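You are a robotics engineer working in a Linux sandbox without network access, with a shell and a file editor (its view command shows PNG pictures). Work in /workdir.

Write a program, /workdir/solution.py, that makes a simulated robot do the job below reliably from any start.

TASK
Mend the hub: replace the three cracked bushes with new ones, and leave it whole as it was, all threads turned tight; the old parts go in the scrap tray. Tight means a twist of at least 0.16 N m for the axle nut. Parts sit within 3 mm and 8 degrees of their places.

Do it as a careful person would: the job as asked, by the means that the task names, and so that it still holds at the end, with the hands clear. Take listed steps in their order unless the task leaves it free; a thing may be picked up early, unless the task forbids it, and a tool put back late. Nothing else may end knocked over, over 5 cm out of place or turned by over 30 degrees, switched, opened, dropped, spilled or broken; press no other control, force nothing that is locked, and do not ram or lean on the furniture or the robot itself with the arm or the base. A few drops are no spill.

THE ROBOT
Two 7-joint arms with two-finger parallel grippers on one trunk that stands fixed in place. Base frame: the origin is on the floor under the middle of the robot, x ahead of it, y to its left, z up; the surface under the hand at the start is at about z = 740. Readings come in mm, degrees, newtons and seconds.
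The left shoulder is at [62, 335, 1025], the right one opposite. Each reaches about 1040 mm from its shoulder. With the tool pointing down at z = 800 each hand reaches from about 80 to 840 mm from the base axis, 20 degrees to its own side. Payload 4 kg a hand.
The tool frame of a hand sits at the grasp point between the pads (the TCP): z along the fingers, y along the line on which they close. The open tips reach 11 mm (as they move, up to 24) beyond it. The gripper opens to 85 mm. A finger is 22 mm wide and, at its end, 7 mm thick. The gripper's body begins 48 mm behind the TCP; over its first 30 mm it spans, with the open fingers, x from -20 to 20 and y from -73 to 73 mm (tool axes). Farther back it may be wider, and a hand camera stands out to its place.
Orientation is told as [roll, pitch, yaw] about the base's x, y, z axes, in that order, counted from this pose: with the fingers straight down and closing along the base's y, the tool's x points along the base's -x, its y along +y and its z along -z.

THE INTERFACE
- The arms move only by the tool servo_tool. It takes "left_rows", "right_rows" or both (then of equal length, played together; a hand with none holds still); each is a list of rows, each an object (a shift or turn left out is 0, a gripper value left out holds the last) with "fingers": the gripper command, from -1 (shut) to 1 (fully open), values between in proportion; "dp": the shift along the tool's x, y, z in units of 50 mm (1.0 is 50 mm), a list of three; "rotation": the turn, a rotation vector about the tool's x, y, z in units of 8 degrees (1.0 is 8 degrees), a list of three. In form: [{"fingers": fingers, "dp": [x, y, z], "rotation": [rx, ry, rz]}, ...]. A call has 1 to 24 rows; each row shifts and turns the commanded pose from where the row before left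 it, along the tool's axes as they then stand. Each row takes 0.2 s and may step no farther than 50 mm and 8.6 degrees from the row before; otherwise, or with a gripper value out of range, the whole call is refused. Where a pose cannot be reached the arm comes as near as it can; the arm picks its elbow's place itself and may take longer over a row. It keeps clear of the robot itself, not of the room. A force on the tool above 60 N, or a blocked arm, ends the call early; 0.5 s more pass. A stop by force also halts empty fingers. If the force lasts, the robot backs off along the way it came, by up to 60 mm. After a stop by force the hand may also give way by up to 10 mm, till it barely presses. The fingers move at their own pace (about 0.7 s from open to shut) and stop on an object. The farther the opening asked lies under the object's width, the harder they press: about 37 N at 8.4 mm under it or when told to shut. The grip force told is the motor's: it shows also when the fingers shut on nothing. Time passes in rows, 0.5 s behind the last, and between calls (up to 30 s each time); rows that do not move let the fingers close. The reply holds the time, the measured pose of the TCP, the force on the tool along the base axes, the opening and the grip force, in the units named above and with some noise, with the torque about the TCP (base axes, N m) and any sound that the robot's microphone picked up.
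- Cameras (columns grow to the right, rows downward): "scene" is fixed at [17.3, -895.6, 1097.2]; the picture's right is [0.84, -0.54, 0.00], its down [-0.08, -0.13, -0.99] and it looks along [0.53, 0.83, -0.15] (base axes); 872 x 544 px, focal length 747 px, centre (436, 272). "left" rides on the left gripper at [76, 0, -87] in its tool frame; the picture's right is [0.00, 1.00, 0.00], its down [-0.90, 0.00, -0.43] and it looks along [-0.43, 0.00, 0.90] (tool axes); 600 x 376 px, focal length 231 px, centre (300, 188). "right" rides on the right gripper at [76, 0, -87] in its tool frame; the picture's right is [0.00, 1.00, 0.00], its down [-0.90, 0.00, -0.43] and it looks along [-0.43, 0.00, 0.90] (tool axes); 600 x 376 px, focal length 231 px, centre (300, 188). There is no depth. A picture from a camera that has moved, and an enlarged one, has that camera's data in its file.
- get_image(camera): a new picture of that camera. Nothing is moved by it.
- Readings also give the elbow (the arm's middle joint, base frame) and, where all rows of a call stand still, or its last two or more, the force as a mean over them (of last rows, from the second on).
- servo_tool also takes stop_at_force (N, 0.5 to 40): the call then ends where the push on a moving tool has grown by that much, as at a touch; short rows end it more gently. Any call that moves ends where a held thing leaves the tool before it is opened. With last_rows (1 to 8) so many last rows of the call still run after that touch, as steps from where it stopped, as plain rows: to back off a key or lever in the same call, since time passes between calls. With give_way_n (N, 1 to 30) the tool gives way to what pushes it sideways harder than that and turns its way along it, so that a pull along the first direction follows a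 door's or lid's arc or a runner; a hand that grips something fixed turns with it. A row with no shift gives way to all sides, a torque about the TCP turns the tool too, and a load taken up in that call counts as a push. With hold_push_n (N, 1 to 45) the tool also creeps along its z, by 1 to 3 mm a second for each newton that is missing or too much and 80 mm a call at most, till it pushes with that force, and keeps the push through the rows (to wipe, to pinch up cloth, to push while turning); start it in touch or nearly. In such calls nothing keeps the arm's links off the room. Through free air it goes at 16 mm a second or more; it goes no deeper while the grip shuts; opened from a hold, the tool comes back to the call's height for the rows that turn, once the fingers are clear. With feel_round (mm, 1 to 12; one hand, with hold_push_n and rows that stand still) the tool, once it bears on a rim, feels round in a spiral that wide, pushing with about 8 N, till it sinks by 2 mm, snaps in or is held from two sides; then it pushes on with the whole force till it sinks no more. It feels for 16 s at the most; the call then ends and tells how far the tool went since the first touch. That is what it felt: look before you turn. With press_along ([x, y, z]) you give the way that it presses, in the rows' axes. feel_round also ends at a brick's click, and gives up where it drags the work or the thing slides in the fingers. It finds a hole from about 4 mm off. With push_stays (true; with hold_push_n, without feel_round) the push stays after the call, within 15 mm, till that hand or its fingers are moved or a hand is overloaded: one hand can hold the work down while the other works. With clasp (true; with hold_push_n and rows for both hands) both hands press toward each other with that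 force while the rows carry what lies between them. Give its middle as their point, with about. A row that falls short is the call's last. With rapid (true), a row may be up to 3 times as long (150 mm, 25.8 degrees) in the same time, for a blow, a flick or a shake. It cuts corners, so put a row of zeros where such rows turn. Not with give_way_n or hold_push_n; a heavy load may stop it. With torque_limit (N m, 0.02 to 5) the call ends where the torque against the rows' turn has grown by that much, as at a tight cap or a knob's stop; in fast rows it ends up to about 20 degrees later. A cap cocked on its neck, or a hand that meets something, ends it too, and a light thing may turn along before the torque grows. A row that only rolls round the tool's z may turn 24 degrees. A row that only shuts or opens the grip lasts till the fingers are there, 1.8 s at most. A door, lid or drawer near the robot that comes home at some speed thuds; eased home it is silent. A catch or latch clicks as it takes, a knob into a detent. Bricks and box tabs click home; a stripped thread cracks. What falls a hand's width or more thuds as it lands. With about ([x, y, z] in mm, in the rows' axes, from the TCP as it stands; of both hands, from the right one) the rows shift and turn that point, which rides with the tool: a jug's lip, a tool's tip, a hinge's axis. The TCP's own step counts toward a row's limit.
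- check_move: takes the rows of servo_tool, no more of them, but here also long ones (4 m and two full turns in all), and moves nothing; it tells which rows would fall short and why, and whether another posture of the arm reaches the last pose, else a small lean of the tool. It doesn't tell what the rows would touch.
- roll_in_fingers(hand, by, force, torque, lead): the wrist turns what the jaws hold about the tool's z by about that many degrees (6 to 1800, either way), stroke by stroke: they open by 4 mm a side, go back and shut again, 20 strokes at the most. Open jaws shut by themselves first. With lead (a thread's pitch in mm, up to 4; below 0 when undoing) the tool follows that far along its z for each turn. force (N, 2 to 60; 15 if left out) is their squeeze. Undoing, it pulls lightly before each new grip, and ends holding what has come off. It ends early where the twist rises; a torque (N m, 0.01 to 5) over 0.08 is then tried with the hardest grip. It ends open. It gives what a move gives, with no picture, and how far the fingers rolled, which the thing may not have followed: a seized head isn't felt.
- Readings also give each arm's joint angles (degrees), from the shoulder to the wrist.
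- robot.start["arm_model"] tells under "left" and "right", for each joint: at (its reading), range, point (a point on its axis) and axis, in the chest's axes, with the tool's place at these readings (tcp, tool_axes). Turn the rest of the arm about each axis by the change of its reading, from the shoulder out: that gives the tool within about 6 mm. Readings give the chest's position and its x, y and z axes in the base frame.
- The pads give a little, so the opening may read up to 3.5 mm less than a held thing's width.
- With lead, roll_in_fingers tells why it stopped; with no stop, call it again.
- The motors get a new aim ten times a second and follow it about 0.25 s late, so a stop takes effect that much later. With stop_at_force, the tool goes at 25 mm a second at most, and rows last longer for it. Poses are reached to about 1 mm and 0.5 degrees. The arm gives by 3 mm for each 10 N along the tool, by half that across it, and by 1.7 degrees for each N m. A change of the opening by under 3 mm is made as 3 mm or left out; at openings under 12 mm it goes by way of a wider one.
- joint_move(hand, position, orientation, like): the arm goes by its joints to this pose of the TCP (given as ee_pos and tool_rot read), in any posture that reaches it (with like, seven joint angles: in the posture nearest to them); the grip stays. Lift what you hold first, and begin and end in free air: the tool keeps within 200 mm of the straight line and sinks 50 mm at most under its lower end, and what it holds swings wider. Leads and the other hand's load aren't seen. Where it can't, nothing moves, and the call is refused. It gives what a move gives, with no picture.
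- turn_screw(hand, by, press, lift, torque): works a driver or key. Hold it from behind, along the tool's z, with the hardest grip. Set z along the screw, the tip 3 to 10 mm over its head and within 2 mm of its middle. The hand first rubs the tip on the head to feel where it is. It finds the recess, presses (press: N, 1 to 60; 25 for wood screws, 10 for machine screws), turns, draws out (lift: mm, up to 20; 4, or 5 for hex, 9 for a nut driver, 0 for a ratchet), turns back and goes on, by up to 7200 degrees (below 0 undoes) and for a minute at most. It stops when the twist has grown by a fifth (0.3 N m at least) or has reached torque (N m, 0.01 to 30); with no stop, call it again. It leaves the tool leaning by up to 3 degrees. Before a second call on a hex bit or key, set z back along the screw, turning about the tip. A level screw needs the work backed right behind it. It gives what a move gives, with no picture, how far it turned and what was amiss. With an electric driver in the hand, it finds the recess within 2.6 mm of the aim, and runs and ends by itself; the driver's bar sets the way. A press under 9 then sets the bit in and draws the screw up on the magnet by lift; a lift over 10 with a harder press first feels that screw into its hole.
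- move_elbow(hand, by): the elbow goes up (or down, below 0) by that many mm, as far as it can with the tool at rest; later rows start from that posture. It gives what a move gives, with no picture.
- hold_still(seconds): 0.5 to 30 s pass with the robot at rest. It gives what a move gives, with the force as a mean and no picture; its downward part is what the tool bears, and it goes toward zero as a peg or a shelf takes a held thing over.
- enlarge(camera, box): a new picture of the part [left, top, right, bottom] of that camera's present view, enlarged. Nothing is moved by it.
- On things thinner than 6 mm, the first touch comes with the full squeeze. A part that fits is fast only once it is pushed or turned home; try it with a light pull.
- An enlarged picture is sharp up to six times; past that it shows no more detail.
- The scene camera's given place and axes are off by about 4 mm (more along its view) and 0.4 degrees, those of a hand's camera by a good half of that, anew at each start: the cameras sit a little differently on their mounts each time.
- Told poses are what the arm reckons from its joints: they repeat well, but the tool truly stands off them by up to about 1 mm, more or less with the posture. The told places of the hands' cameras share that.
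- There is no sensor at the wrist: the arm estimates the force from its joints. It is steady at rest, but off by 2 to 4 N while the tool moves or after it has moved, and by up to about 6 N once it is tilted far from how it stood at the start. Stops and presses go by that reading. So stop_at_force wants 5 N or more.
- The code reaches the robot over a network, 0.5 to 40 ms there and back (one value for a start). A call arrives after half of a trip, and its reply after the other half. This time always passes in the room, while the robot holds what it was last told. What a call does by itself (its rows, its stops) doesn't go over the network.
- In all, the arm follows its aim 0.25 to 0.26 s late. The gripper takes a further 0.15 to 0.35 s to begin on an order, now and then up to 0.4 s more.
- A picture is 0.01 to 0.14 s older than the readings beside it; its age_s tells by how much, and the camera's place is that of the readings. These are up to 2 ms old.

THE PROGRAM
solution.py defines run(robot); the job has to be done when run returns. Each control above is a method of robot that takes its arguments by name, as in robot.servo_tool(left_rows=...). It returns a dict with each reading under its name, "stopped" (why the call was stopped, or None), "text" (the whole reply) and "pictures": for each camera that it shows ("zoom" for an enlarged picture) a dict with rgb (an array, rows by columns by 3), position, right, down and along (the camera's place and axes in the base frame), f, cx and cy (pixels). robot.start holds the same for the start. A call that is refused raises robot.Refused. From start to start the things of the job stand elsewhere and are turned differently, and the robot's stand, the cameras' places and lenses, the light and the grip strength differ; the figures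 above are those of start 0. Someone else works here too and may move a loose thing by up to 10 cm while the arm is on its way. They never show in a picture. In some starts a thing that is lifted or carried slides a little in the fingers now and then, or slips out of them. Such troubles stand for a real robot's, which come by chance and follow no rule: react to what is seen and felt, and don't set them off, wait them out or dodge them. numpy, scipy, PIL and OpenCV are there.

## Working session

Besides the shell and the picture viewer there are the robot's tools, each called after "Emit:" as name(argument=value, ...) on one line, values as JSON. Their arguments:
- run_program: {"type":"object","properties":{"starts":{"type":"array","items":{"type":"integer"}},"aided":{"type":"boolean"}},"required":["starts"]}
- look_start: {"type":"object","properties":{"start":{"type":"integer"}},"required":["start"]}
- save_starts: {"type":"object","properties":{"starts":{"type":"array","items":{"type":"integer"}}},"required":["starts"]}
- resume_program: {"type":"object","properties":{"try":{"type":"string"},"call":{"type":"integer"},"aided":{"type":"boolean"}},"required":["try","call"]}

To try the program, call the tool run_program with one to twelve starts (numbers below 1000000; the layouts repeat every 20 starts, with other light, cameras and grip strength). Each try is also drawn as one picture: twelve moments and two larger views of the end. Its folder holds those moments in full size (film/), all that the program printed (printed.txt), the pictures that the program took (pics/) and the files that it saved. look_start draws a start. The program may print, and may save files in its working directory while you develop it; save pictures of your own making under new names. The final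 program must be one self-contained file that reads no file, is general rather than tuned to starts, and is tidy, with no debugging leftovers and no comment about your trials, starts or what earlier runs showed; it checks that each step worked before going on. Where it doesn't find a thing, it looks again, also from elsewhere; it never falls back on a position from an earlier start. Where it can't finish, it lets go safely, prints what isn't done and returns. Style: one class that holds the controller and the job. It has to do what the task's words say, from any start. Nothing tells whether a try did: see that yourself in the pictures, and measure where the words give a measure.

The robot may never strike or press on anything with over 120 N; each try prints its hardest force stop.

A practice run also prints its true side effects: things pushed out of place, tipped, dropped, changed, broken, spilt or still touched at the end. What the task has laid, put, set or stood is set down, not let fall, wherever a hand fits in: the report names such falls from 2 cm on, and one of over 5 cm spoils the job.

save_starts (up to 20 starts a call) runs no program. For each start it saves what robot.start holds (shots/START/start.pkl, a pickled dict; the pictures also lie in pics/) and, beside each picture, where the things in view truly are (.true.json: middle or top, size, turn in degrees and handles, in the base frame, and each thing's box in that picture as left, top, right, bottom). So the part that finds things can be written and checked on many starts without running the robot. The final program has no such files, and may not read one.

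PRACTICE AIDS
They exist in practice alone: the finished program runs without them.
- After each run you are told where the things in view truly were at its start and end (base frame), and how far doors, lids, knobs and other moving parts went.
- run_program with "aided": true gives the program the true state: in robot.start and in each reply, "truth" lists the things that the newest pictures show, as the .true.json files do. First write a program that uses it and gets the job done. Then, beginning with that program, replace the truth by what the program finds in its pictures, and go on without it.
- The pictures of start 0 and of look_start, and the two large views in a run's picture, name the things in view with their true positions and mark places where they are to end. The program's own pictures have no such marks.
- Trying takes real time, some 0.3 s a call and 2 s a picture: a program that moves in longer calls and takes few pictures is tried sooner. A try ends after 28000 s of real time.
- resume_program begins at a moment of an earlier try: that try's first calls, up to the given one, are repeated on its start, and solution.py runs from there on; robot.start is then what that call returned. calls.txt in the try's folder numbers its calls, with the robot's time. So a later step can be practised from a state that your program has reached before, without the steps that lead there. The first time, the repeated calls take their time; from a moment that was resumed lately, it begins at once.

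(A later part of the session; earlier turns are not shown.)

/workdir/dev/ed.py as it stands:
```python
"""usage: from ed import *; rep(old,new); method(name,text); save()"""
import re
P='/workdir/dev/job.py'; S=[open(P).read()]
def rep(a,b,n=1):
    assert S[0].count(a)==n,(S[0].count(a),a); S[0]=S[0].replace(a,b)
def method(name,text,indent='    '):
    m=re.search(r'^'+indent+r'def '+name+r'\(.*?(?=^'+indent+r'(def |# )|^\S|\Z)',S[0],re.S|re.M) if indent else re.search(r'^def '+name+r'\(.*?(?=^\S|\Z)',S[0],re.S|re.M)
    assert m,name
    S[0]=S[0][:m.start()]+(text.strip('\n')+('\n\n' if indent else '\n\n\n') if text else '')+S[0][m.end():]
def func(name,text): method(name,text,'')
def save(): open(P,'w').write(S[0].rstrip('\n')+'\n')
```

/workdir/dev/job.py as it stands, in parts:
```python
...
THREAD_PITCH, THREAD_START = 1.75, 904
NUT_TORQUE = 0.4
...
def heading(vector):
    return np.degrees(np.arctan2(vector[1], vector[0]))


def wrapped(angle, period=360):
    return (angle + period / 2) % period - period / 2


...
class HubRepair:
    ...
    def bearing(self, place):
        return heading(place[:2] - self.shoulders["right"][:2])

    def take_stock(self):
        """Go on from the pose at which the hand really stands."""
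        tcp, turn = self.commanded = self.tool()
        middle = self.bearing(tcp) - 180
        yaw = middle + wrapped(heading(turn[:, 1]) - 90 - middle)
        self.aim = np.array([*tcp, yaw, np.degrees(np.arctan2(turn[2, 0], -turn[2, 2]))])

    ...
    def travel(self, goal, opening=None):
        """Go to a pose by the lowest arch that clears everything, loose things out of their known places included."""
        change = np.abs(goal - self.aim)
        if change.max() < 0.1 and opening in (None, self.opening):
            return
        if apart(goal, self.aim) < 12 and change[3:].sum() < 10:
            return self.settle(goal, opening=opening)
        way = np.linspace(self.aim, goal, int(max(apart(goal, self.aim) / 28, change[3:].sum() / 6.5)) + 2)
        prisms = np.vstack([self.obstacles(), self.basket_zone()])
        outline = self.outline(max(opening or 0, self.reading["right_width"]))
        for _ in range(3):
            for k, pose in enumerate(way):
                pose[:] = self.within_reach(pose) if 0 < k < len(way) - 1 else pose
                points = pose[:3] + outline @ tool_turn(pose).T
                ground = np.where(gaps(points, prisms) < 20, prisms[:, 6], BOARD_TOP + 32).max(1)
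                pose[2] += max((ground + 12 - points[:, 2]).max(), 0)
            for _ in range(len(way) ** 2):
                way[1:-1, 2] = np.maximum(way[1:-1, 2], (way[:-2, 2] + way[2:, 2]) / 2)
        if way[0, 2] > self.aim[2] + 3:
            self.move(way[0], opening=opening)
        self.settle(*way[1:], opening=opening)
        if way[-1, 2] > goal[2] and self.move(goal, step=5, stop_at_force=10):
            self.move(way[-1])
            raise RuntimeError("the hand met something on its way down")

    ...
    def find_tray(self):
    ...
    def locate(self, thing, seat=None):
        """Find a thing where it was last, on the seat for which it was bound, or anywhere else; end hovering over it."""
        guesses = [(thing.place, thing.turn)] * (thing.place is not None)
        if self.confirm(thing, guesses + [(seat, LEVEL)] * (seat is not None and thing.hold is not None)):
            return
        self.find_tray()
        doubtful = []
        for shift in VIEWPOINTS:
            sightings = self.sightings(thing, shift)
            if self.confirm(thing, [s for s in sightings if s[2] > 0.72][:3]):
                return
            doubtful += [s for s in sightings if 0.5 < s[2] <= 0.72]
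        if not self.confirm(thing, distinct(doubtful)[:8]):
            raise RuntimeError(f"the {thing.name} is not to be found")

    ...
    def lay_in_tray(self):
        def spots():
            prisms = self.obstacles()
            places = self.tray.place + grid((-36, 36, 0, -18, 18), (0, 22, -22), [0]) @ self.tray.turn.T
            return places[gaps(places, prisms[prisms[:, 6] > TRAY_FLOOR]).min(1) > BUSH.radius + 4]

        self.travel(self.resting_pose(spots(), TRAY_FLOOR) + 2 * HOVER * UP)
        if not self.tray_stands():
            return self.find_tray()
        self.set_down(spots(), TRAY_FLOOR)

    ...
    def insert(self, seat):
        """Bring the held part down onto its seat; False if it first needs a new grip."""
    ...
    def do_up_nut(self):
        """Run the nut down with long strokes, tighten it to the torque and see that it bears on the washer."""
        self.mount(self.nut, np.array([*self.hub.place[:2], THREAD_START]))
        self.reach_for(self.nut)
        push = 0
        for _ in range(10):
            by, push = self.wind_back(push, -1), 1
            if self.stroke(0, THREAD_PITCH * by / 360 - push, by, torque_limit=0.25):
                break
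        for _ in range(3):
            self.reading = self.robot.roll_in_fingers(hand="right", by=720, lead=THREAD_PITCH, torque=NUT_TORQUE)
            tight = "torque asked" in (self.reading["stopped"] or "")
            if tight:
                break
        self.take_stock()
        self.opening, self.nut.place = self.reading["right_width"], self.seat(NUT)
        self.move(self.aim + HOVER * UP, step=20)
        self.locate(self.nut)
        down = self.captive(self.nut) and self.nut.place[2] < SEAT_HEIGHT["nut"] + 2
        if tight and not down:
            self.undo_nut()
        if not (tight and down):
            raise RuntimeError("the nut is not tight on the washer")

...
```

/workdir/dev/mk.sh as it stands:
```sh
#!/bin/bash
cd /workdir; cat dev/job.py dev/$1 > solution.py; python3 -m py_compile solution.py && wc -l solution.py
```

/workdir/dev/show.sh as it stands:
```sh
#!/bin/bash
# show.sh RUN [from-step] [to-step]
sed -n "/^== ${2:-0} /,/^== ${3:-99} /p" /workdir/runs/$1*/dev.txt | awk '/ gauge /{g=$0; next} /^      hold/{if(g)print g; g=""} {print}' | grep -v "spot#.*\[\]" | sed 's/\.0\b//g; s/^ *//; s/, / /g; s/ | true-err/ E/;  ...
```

View /workdir/runs/028_start58/film.png

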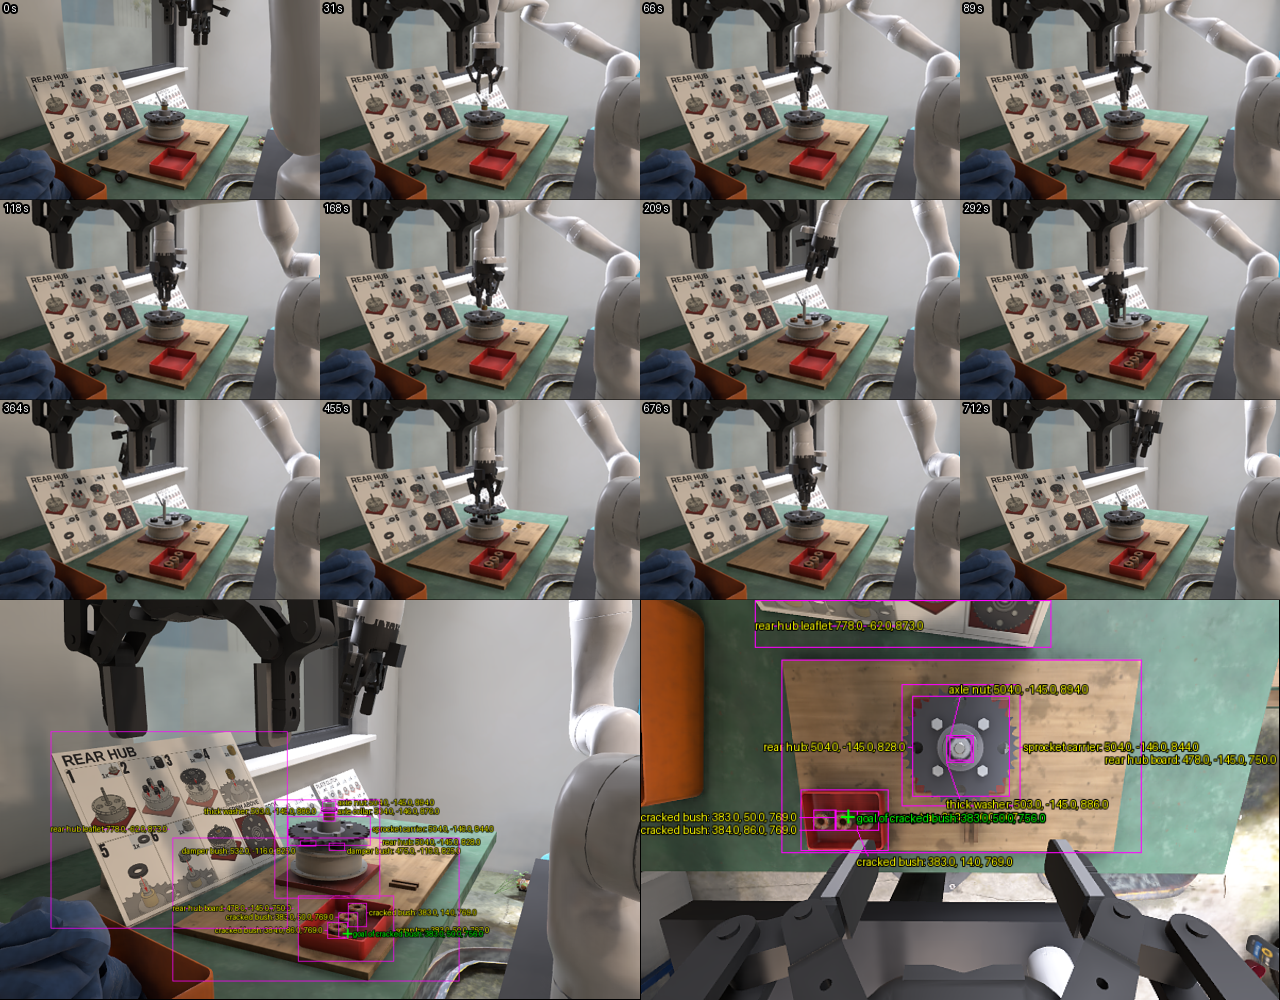

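```bash
cd /workdir/dev; grep -hE "^[0-9]+ roll_in" ../runs/028_start*/trace.txt | sed 's/\[(.*)\] t/t/' | cut -c1-260; echo; sed -n '/^388 /,/^402 /p' ../runs/028_start58/trace.txt | cut -c1-220; echo; grep -h feel_round ../runs/028_start*/trace.txt | sed 's/\[(.*)\] t/t/; s/ r \[.*J \[[^]]*\]//' | cut -c1-200
```

```text
342 roll_in_fingers 0 t 556.6 p [454.1, -194.2, 914.8] r [-0.3, 0.2, -145.3] F [0.0, 1.1, 0.9] w 29.3 J [12, 23, -9, 104, 4, 53, 12] the twist at the wrist rose to the torque asked for 
345 roll_in_fingers 0 t 609.0 p [452.6, -144.3, 914.3] r [-0.1, -0.5, 98.1] F [-0.1, 0.8, 1.1] w 29.2 J [47, 27, 32, 102, -17, 56, -90] the twist at the wrist rose to the torque asked for 
355 roll_in_fingers 0 t 604.8 p [503.6, -145.8, 914.1] r [-0.2, -0.7, 79.6] F [-0.1, -0.1, -1.3] w 29.2 J [49, 34, 42, 93, -26, 62, -100] the twist at the wrist rose to the torque asked for 
388 roll_in_fingers 0 t 596.7 p [504.2, -44.6, 922.9] r [0.5, -0.2, 54.8] F [2.2, -2.3, -1.1] w 29.1 J [53, 38, 36, 81, -24, 68, -139]  
389 roll_in_fingers 0 t 654.5 p [504.2, -44.6, 920.6] r [0.2, -0.7, 54.8] F [1.3, -2.2, -0.6] w 29.1 J [51, 37, 32, 82, -21, 66, -141]  
390 roll_in_fingers 0 t 717.1 p [504.3, -44.6, 917.7] r [-0.9, 0.3, -149.7] F [0.5, -0.9, -1.2] w 29.1 J [27, 36, -8, 81, 4, 63, -6] the twist at the wrist rose to the torque asked for 
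365 roll_in_fingers 0 t 617.7 p [453.2, -194.0, 913.7] r [0.4, -0.3, 73.8] F [0.6, 0.4, -0.2] w 29.2 J [49, 27, 43, 105, -22, 57, -103] the twist at the wrist rose to the torque asked for 
342 roll_in_fingers 0 t 589.9 p [502.9, -45.7, 916.4] r [-0.9, -0.3, 111.1] F [0.7, -0.2, 0.5] w 29.2 J [46, 36, 22, 83, -15, 63, -90]  
343 roll_in_fingers 0 t 617.0 p [502.0, -45.0, 915.7] r [-0.9, -0.2, 149.9] F [0.9, 0.2, -0.8] w 29.2 J [39, 35, 11, 82, -8, 62, -56] the twist at the wrist rose to the torque asked for 
348 roll_in_fingers 0 t 623.4 p [453.5, -96.2, 916.5] r [-0.5, -0.9, 50.4] F [1.3, -2.2, 1.6] w 29.3 J [62, 32, 48, 98, -27, 61, -135]  
349 roll_in_fingers 0 t 658.9 p [453.8, -96.6, 915.6] r [-0.7, 0.0, 161.2] F [-1.3, 0.1, 0.9] w 29.3 J [42, 28, 18, 97, -10, 57, -40] the twist at the wrist rose to the torque asked for 
391 roll_in_fingers 0 t 617.2 p [504.1, -145.2, 920.4] r [0.8, 0.3, 58.7] F [0.7, 0.3, -0.4] w 29.1 J [43, 33, 33, 91, -19, 63, -127]  
392 roll_in_fingers 0 t 675.6 p [503.9, -145.8, 917.5] r [1.3, 0.2, 58.5] F [0.3, 0.2, -0.8] w 29.1 J [42, 33, 32, 91, -20, 63, -126]  
393 roll_in_fingers 0 t 688.7 p [503.7, -145.6, 917.6] r [0.7, 1.1, 22.4] F [-1.1, 1.2, 0.8] w 29.1 J [48, 35, 42, 91, -25, 65, -158] the twist at the wrist rose to the torque asked for 

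388 servo_tool 15 [('torque_limit', 0.25)] t 559.8 p [504.4, -144.5, 923.4] r [0.0, 0.2, 42.5] F [-0.8, 0.7, 1.6] w 18.8 J [65, 55, 86, 92, -54, 86, -114]  
389 servo_tool 15 [] t 565.1 p [504.7, -146.0, 923.7] r [0.0, 0.0, -17.3] F [1.2, 0.6, -0.6] w 31.1 J [-16, 56, -81, 89, 56, 83, 95]  
390 servo_tool 15 [('torque_limit', 0.25)] t 568.5 p [503.2, -146.4, 922.8] r [-0.4, -0.3, -121.0] F [-0.8, -0.5, 0.3] w 18.8 J [19, 30, -5, 90, 3, 61, 34] stopped in row 8 (right hand): the torque grew by the amount ask
391 roll_in_fingers 0 [('hand', 'right'), ('by', 720), ('lead', 1.75), ('torque', 0.4)] t 617.2 p [504.1, -145.2, 920.4] r [0.8, 0.3, 58.7] F [0.7, 0.3, -0.4] w 29.1 J [43, 33, 33, 91, -19, 63, -127]  
392 roll_in_fingers 0 [('hand', 'right'), ('by', 720), ('lead', 1.75), ('torque', 0.4)] t 675.6 p [503.9, -145.8, 917.5] r [1.3, 0.2, 58.5] F [0.3, 0.2, -0.8] w 29.1 J [42, 33, 32, 91, -20, 63, -126]  
393 roll_in_fingers 0 [('hand', 'right'), ('by', 720), ('lead', 1.75), ('torque', 0.4)] t 688.7 p [503.7, -145.6, 917.6] r [0.7, 1.1, 22.4] F [-1.1, 1.2, 0.8] w 29.1 J [48, 35, 42, 91, -25, 65, -158] the twist at the wri
394 servo_tool 2 [] t 689.6 p [503.8, -146.0, 952.8] r [0.2, 1.0, 22.4] F [-0.3, 0.5, -0.8] w 29.1 J [49, 33, 43, 88, -23, 70, -160]  
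      do_up_nut goal [503.7, -145.6, 952.6, 22.4, 1.1] err [0.1, -0.4, 0.2] [0.2, -0.0, 0.0]
395 servo_tool 6 [] t 691.3 p [505.0, -145.6, 950.9] r [0.0, -0.2, -12.3] F [0.1, 1.2, 0.1] w 32.5 J [64, 46, 77, 89, -45, 81, -175]  
      settle goal [504.2, -145.8, 950.6, -12.2, 0.0] err [0.8, 0.2, 0.3] [-0.0, -0.2, -0.1]
397 servo_tool 12 [] t 693.0 p [480.7, -101.5, 935.1] r [0.1, 0.0, -26.5] F [-0.1, 1.2, 0.1] w 40.3 J [66, 78, 118, 91, -76, 118, -175]  
398 servo_tool 3 [] t 693.7 p [479.6, -103.6, 958.0] r [0.4, 0.1, -26.1] F [0.5, -0.1, 0.2] w 40.3 J [66, 75, 118, 90, -74, 117, -175]  
399 joint_move 0 [('hand', 'right'), ('position', [420.0, -150.0, 1090.0]), ('orientation', [0, 0, -180.0]), ('like', [26.577782157762396, 25.0, 0.0, 90.0, 0.0, 65.0, -26.577782157762385])] t 701.8 p [420.0, -149.8, 1090
400 servo_tool 14 [] t 705.2 p [384.4, 84.6, 830.3] r [-0.1, 0.4, 90.0] F [-0.8, 0.8, 1.5] w 40.3 J [60, 42, 14, 87, -11, 52, -133]  
      settle goal [384.0, 84.8, 830.1, -270.2, 0.0] err [0.4, -0.2, 0.2] [-0.4, -0.1, 0.2]
403 servo_tool 3 [] t 706.6 p [383.1, 14.2, 829.5] r [0.2, -0.3, 90.1] F [-0.8, 1.2, 0.5] w 40.3 J [55, 37, 13, 99, -12, 45, -126]  
      settle goal [383.7, 14.1, 830.1, -270.2, 0.0] err [-0.6, 0.1, -0.6] [0.3, 0.2, 0.3]
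406 servo_tool 2 [] t 707.7 p [383.2, 48.8, 829.4] r [-0.1, 0.4, 89.6] F [0.1, -0.2, -0.1] w 40.3 J [58, 40, 14, 93, -11, 49, -130]  
      settle goal [383.3, 49.4, 830.1, -270.2, 0.0] err [-0.1, -0.6, -0.7] [-0.4, -0.1, -0.2]
409 servo_tool 16 [] t 711.6 p [450.6, -148.0, 1067.4] r [-0.4, 13.2, -179.8] F [0.1, 0.6, -1.3] w 84.8 J [31, 8, 3, 95, 6, 65, -31]  
      settle goal [451.0, -146.3, 1067.9, -180.0, 13.0] err [-0.4, -1.7, -0.5] [0.4, -0.2, 0.3]

242 servo_tool 2 t 345.0 p [481.8, -224.3, 851.3] stopped in row 2 (right hand): it sank and bears again, or is held from two sides; the commanded pose is now t 
318 servo_tool 2 t 450.7 p [452.5, -195.3, 926.2] stopped in row 2 (right hand): it sank and bears again, or is held from two sides; the commanded pose is now t 
197 servo_tool 2 t 304.6 p [481.7, -116.6, 851.5] stopped in row 2 (right hand): it sank and bears again, or is held from two sides; the commanded pose is now t 
237 servo_tool 2 t 363.2 p [481.1, -174.5, 851.6] stopped in row 2 (right hand): it sank and bears again, or is held from two sides; the commanded pose is now t 
325 servo_tool 2 t 491.8 p [452.5, -145.2, 924.7]  
196 servo_tool 2 t 303.4 p [533.5, -115.8, 850.7] stopped in row 2 (right hand): it sank and bears again, or is held from two sides; the commanded pose is now t 
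216 servo_tool 2 t 328.9 p [475.8, -117.0, 851.0] stopped in row 2 (right hand): it sank and bears again, or is held from two sides; the commanded pose is now t 
335 servo_tool 2 t 488.4 p [505.2, -145.9, 924.6]  
191 servo_tool 2 t 300.6 p [532.5, -15.9, 851.4] stopped in row 2 (right hand): it sank and bears again, or is held from two sides; the commanded pose is now t 
378 servo_tool 2 t 533.1 p [502.9, -43.5, 926.1] stopped in row 2 (right hand): it sank and bears again, or is held from two sides; the commanded pose is now t 
268 servo_tool 2 t 380.8 p [481.1, -224.3, 851.1] stopped in row 2 (right hand): it sank and bears again, or is held from two sides; the commanded pose is now t 
345 servo_tool 2 t 497.8 p [453.0, -194.8, 924.4]  
192 servo_tool 2 t 299.9 p [535.5, -16.4, 856.1] stopped in row 2 (right hand): it sank and bears again, or is held from two sides; the commanded pose is now t 
324 servo_tool 2 t 478.8 p [502.9, -45.5, 924.8]  
194 servo_tool 2 t 302.7 p [482.2, -68.1, 851.6] stopped in row 2 (right hand): it sank and bears again, or is held from two sides; the commanded pose is now t 
214 servo_tool 2 t 340.8 p [424.6, -66.2, 851.5]  
253 servo_tool 2 t 398.4 p [483.8, -126.3, 850.9] stopped in row 2 (right hand): it sank and bears again, or is held from two sides; the commanded pose is now t 
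332 servo_tool 2 t 515.6 p [454.0, -96.0, 924.3]  
191 servo_tool 2 t 296.9 p [531.9, -117.1, 851.0] stopped in row 2 (right hand): it sank and bears again, or is held from two sides; the commanded pose is now t 
301 servo_tool 2 t 428.6 p [532.6, -175.4, 851.9] stopped in row 2 (right hand): it sank and bears again, or is held from two sides; the commanded pose is now t 
377 servo_tool 2 t 531.5 p [503.6, -146.6, 925.4] stopped in row 2 (right hand): it sank and bears again, or is held from two sides; the commanded pose is now t 
```

```bash
cd /workdir/dev; ./show.sh 028_start41 14 15; ./show.sh 028_start47 13 14
```

```text
== 14 put the carrier back call 241 t 366 real 311
fit#243 look_at carrier [486.7 -345.3 776] d [-8.7 -0.2 0] yaw 9 tilt 0 score 0.08 E [46.7 -36.3 0]
fit#245 look_at carrier [452.3 -146.3 830.8] d [0.2 -1.5 -13.2] yaw 0.3 tilt 0 score 0.24 E [12.3 162.7 54.8]
fit#247 find_tray tray [333.1 50.7 767] d [-7.2 -5.8 0] yaw -89.8 tilt 0 score 0.90 E [0.1 0.7 0]
spot#249 carrier [([440 -308 776] 0 0.91 0.01)]
fit#255 look_at carrier [440 -308.9 776] d [-0 -0.9 0] yaw 1.2 tilt 0 score 0.89 E [-0 0.1 0]
fit#263 gauge carrier [451.9 -144 941.2] d [0 -0 0] yaw 0.2 tilt 0.1 score 0.75 E [-0.1 0 -0.8]
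hold [-0.6 -0 31.6] pitch -0.1 -> [-0.3 -0 32.3] pitch -0
touch#268 in insert dz 3.9 F [-0.5 0.7 -4.1]
fit#272 look_at carrier [452.5 -144.6 844.1] d [-0.4 0.3 0.1] yaw -0.3 tilt 0 score 0.80 E [-0.5 0.4 0.1]
== 15 put the collar back call 272 t 409.3 real 349
== 13 fit new bush 3 call 213 t 313.9 real 271
fit#215 find_tray tray [335.2 -1.3 767] d [-14.3 -0.4 0] yaw -89.4 tilt 0 score 0.83 E [2.2 -1.3 0]
spot#216 bush [([402 -464 766] 90 0.38 0.2) ([381 -448 766] 90 0.3 0.2) ([419 -400 766] 90 0.32 0.18) ([393 -401 766] 90 0.3 0.19) ([426 -366 766] 90 
spot#217 bush [([474 -412 793] 90 0.48 -0.03) ([525 -329 793] 90 0.4 0.2) ([547 -347 793] 90 0.43 0.2) ([525 -329 793] 90 0.4 0.2) ([539 -395 793] 90 
spot#218 bush [([399 -283 766] 90 0.43 0.19) ([367 -141 766] 90 0.45 0.18) ([398 -142 778] 90 0.38 0) ([399 -109 766] 90 0.42 0.19) ([366 -250 766] 90
spot#219 bush [([480 -222 839] 0 0.62 0) ([510 -136 778] 90 0.43 0) ([500 -142 840] 90 0.42 0) ([539 -252 766] 90 0.48 0.17) ([523 -131 778] 90 0.41 0
spot#220 bush [([373 -43 770] 90 0.57 0.43) ([374 -50 770] 90 0.51 0.42) ([373 -1 770] 90 0.56 0.35) ([370 28 770] 90 0.5 0.33) ([374 -37 770] 90 0.57
spot#221 bush [([533 195 754] 90 0.43 0.64) ([521 176 754] 90 0.41 0.55) ([510 207 754] 90 0.49 0.62) ([505 187 754] 90 0.47 0.59) ([530 179 754] 90 0
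spot#224 bush [([603 -705 754] 90 0.76 0.14) ([649 -705 754] 90 0.44 0.17) ([628 -712 754] 90 0.42 0.17) ([671 -704 754] 90 0.41 0.17) ([603 -705 754]
spot#225 bush [([403 -259 778] 90 0.6 0.22) ([457 -267 840] 90 0.53 0.2) ([421 -260 778] 90 0.62 0.23) ([486 -259 778] 90 0.61 0.26) ([490 -233 839] 0
spot#226 bush [([513 -259 778] 90 0.62 0.24) ([517 -249 778] 90 0.59 0.24) ([500 -259 778] 90 0.58 0.26) ([518 -240 778] 90 0.59 0.23) ([500 -259 778]
spot#227 bush [([401 49 766] 90 0.47 0.21) ([395 62 766] 90 0.58 0.16) ([485 -113 766] 90 0.4 0) ([459 -118 766] 90 0.39 -0.01)]
spot#228 bush [([577 -81 766] 90 0.49 0.2) ([523 -138 778] 90 0.49 0.26) ([578 8 766] 90 0.48 0.16) ([576 36 766] 90 0.47 0.19) ([523 -153 778] 90 0.4
spot#230 bush [([466 -345 793] 90 0.36 0.17) ([490 -210 839] 0 0.38 0) ([473 -344 766] 90 0.38 0.17)]
spot#231 bush [([517 -237 778] 90 0.63 0.1) ([523 -208 840] 90 0.59 0.1) ([543 -401 793] 90 0.54 -0.02) ([571 -363 793] 90 0.51 0.2) ([517 -245 778] 9
spot#232 bush [([403 -131 778] 90 0.62 0.17) ([481 -123 840] 90 0.53 0.15) ([498 -131 778] 90 0.5 0.24) ([300 -77 766] 90 0.46 0.19) ([403 -131 778] 9
spot#233 bush [([524 -186 840] 90 0.59 0.06) ([499 -131 778] 90 0.52 0.24) ([517 -146 778] 90 0.55 0.17) ([523 -197 840] 90 0.57 0.07) ([517 -149 778]
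spot#234 bush [([462 112 754] 90 0.82 0) ([477 280 754] 90 0.55 0.22) ([480 243 754] 90 0.47 0.02) ([478 275 754] 90 0.51 0.19) ([486 211 754] 90 0.45
spot#235 bush [([649 324 754] 90 0.58 -0.17) ([624 323 754] 90 0.58 -0.28) ([655 253 754] 90 0.45 -0.26) ([485 236 754] 90 0.49 0.18) ([498 162 754] 9
fit#238 look_at bush [461.2 113.5 754] d [-0.4 1.2 0] yaw 88.4 tilt 90 score 0.82 E [0.2 0.5 0]
fit#247 gauge bush [503.3 -52.8 799.9] d [0 0 0] yaw -226.4 tilt 175.5 score 0.93 E [1.3 -0.8 -1.1]
hold [-2.4 -0 21.4] pitch -120.1 -> [-2.6 -0.5 23.2] pitch -120.3
touch#250 in set_down dz 4.2 F [1.7 0.4 1]
fit#255 look_at bush [500.5 -51.2 765] d [-1.1 1.3 0] yaw -226.7 tilt 0 score 0.92 E [0.5 -0.2 0]
fit#264 gauge bush [482.2 -223.2 851.2] d [0 -0 0.1] yaw -226.7 tilt 0.2 score 0.88 E [0.2 0.8 -0.8]
hold [0.6 -0 25.9] pitch 0 -> [-0.3 -0.4 27.2] pitch 0.2
touch#267 in insert dz 14.8 F [0.4 1 0.9]
fit#272 look_at bush [482.1 -223.8 823.8] d [0.2 0.1 -1.2] yaw -225.6 tilt 0 score 0.85 E [0.1 0.2 -1.2]
== 14 put the carrier back call 272 t 383.5 real 331
```

```bash
cd /workdir/dev; cat > /tmp/e5.py <<'EOF'
import sys; sys.path.insert(0,'/workdir/dev')
from ed import *
rep('''        middle = self.bearing(tcp) - 180
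        yaw = middle + wrapped(heading(turn[:, 1]) - 90 - middle)
''','''        rough = self.bearing(tcp) - 180 + self.reading["right_joint angles"][6]
        yaw = rough + wrapped(heading(turn[:, 1]) - 90 - rough)
''')
rep('''            return self.find_tray()
''','''            self.find_tray()
''')
rep('''        for _ in range(3):
            self.reading = self.robot.roll_in_fingers(hand="right", by=720, lead=THREAD_PITCH, torque=NUT_TORQUE)
            tight = "torque asked" in (self.reading["stopped"] or "")
            if tight:
                break
''','''        reached = 0
        for _ in range(5):
            self.reading = self.robot.roll_in_fingers(hand="right", by=720, lead=THREAD_PITCH, torque=NUT_TORQUE)
            reached += "torque asked" in (self.reading["stopped"] or "")
            tight = reached == 2
            if tight:
                break
''')
rep("tighten it to the torque and see","tighten it to the torque twice over and see")
save()
EOF
python3 /tmp/e5.py; ./mk.sh tail.py; rm -rf ../runs/00* ../runs/01* ../runs/02[0-6]*
```

```text
1181 solution.py
```

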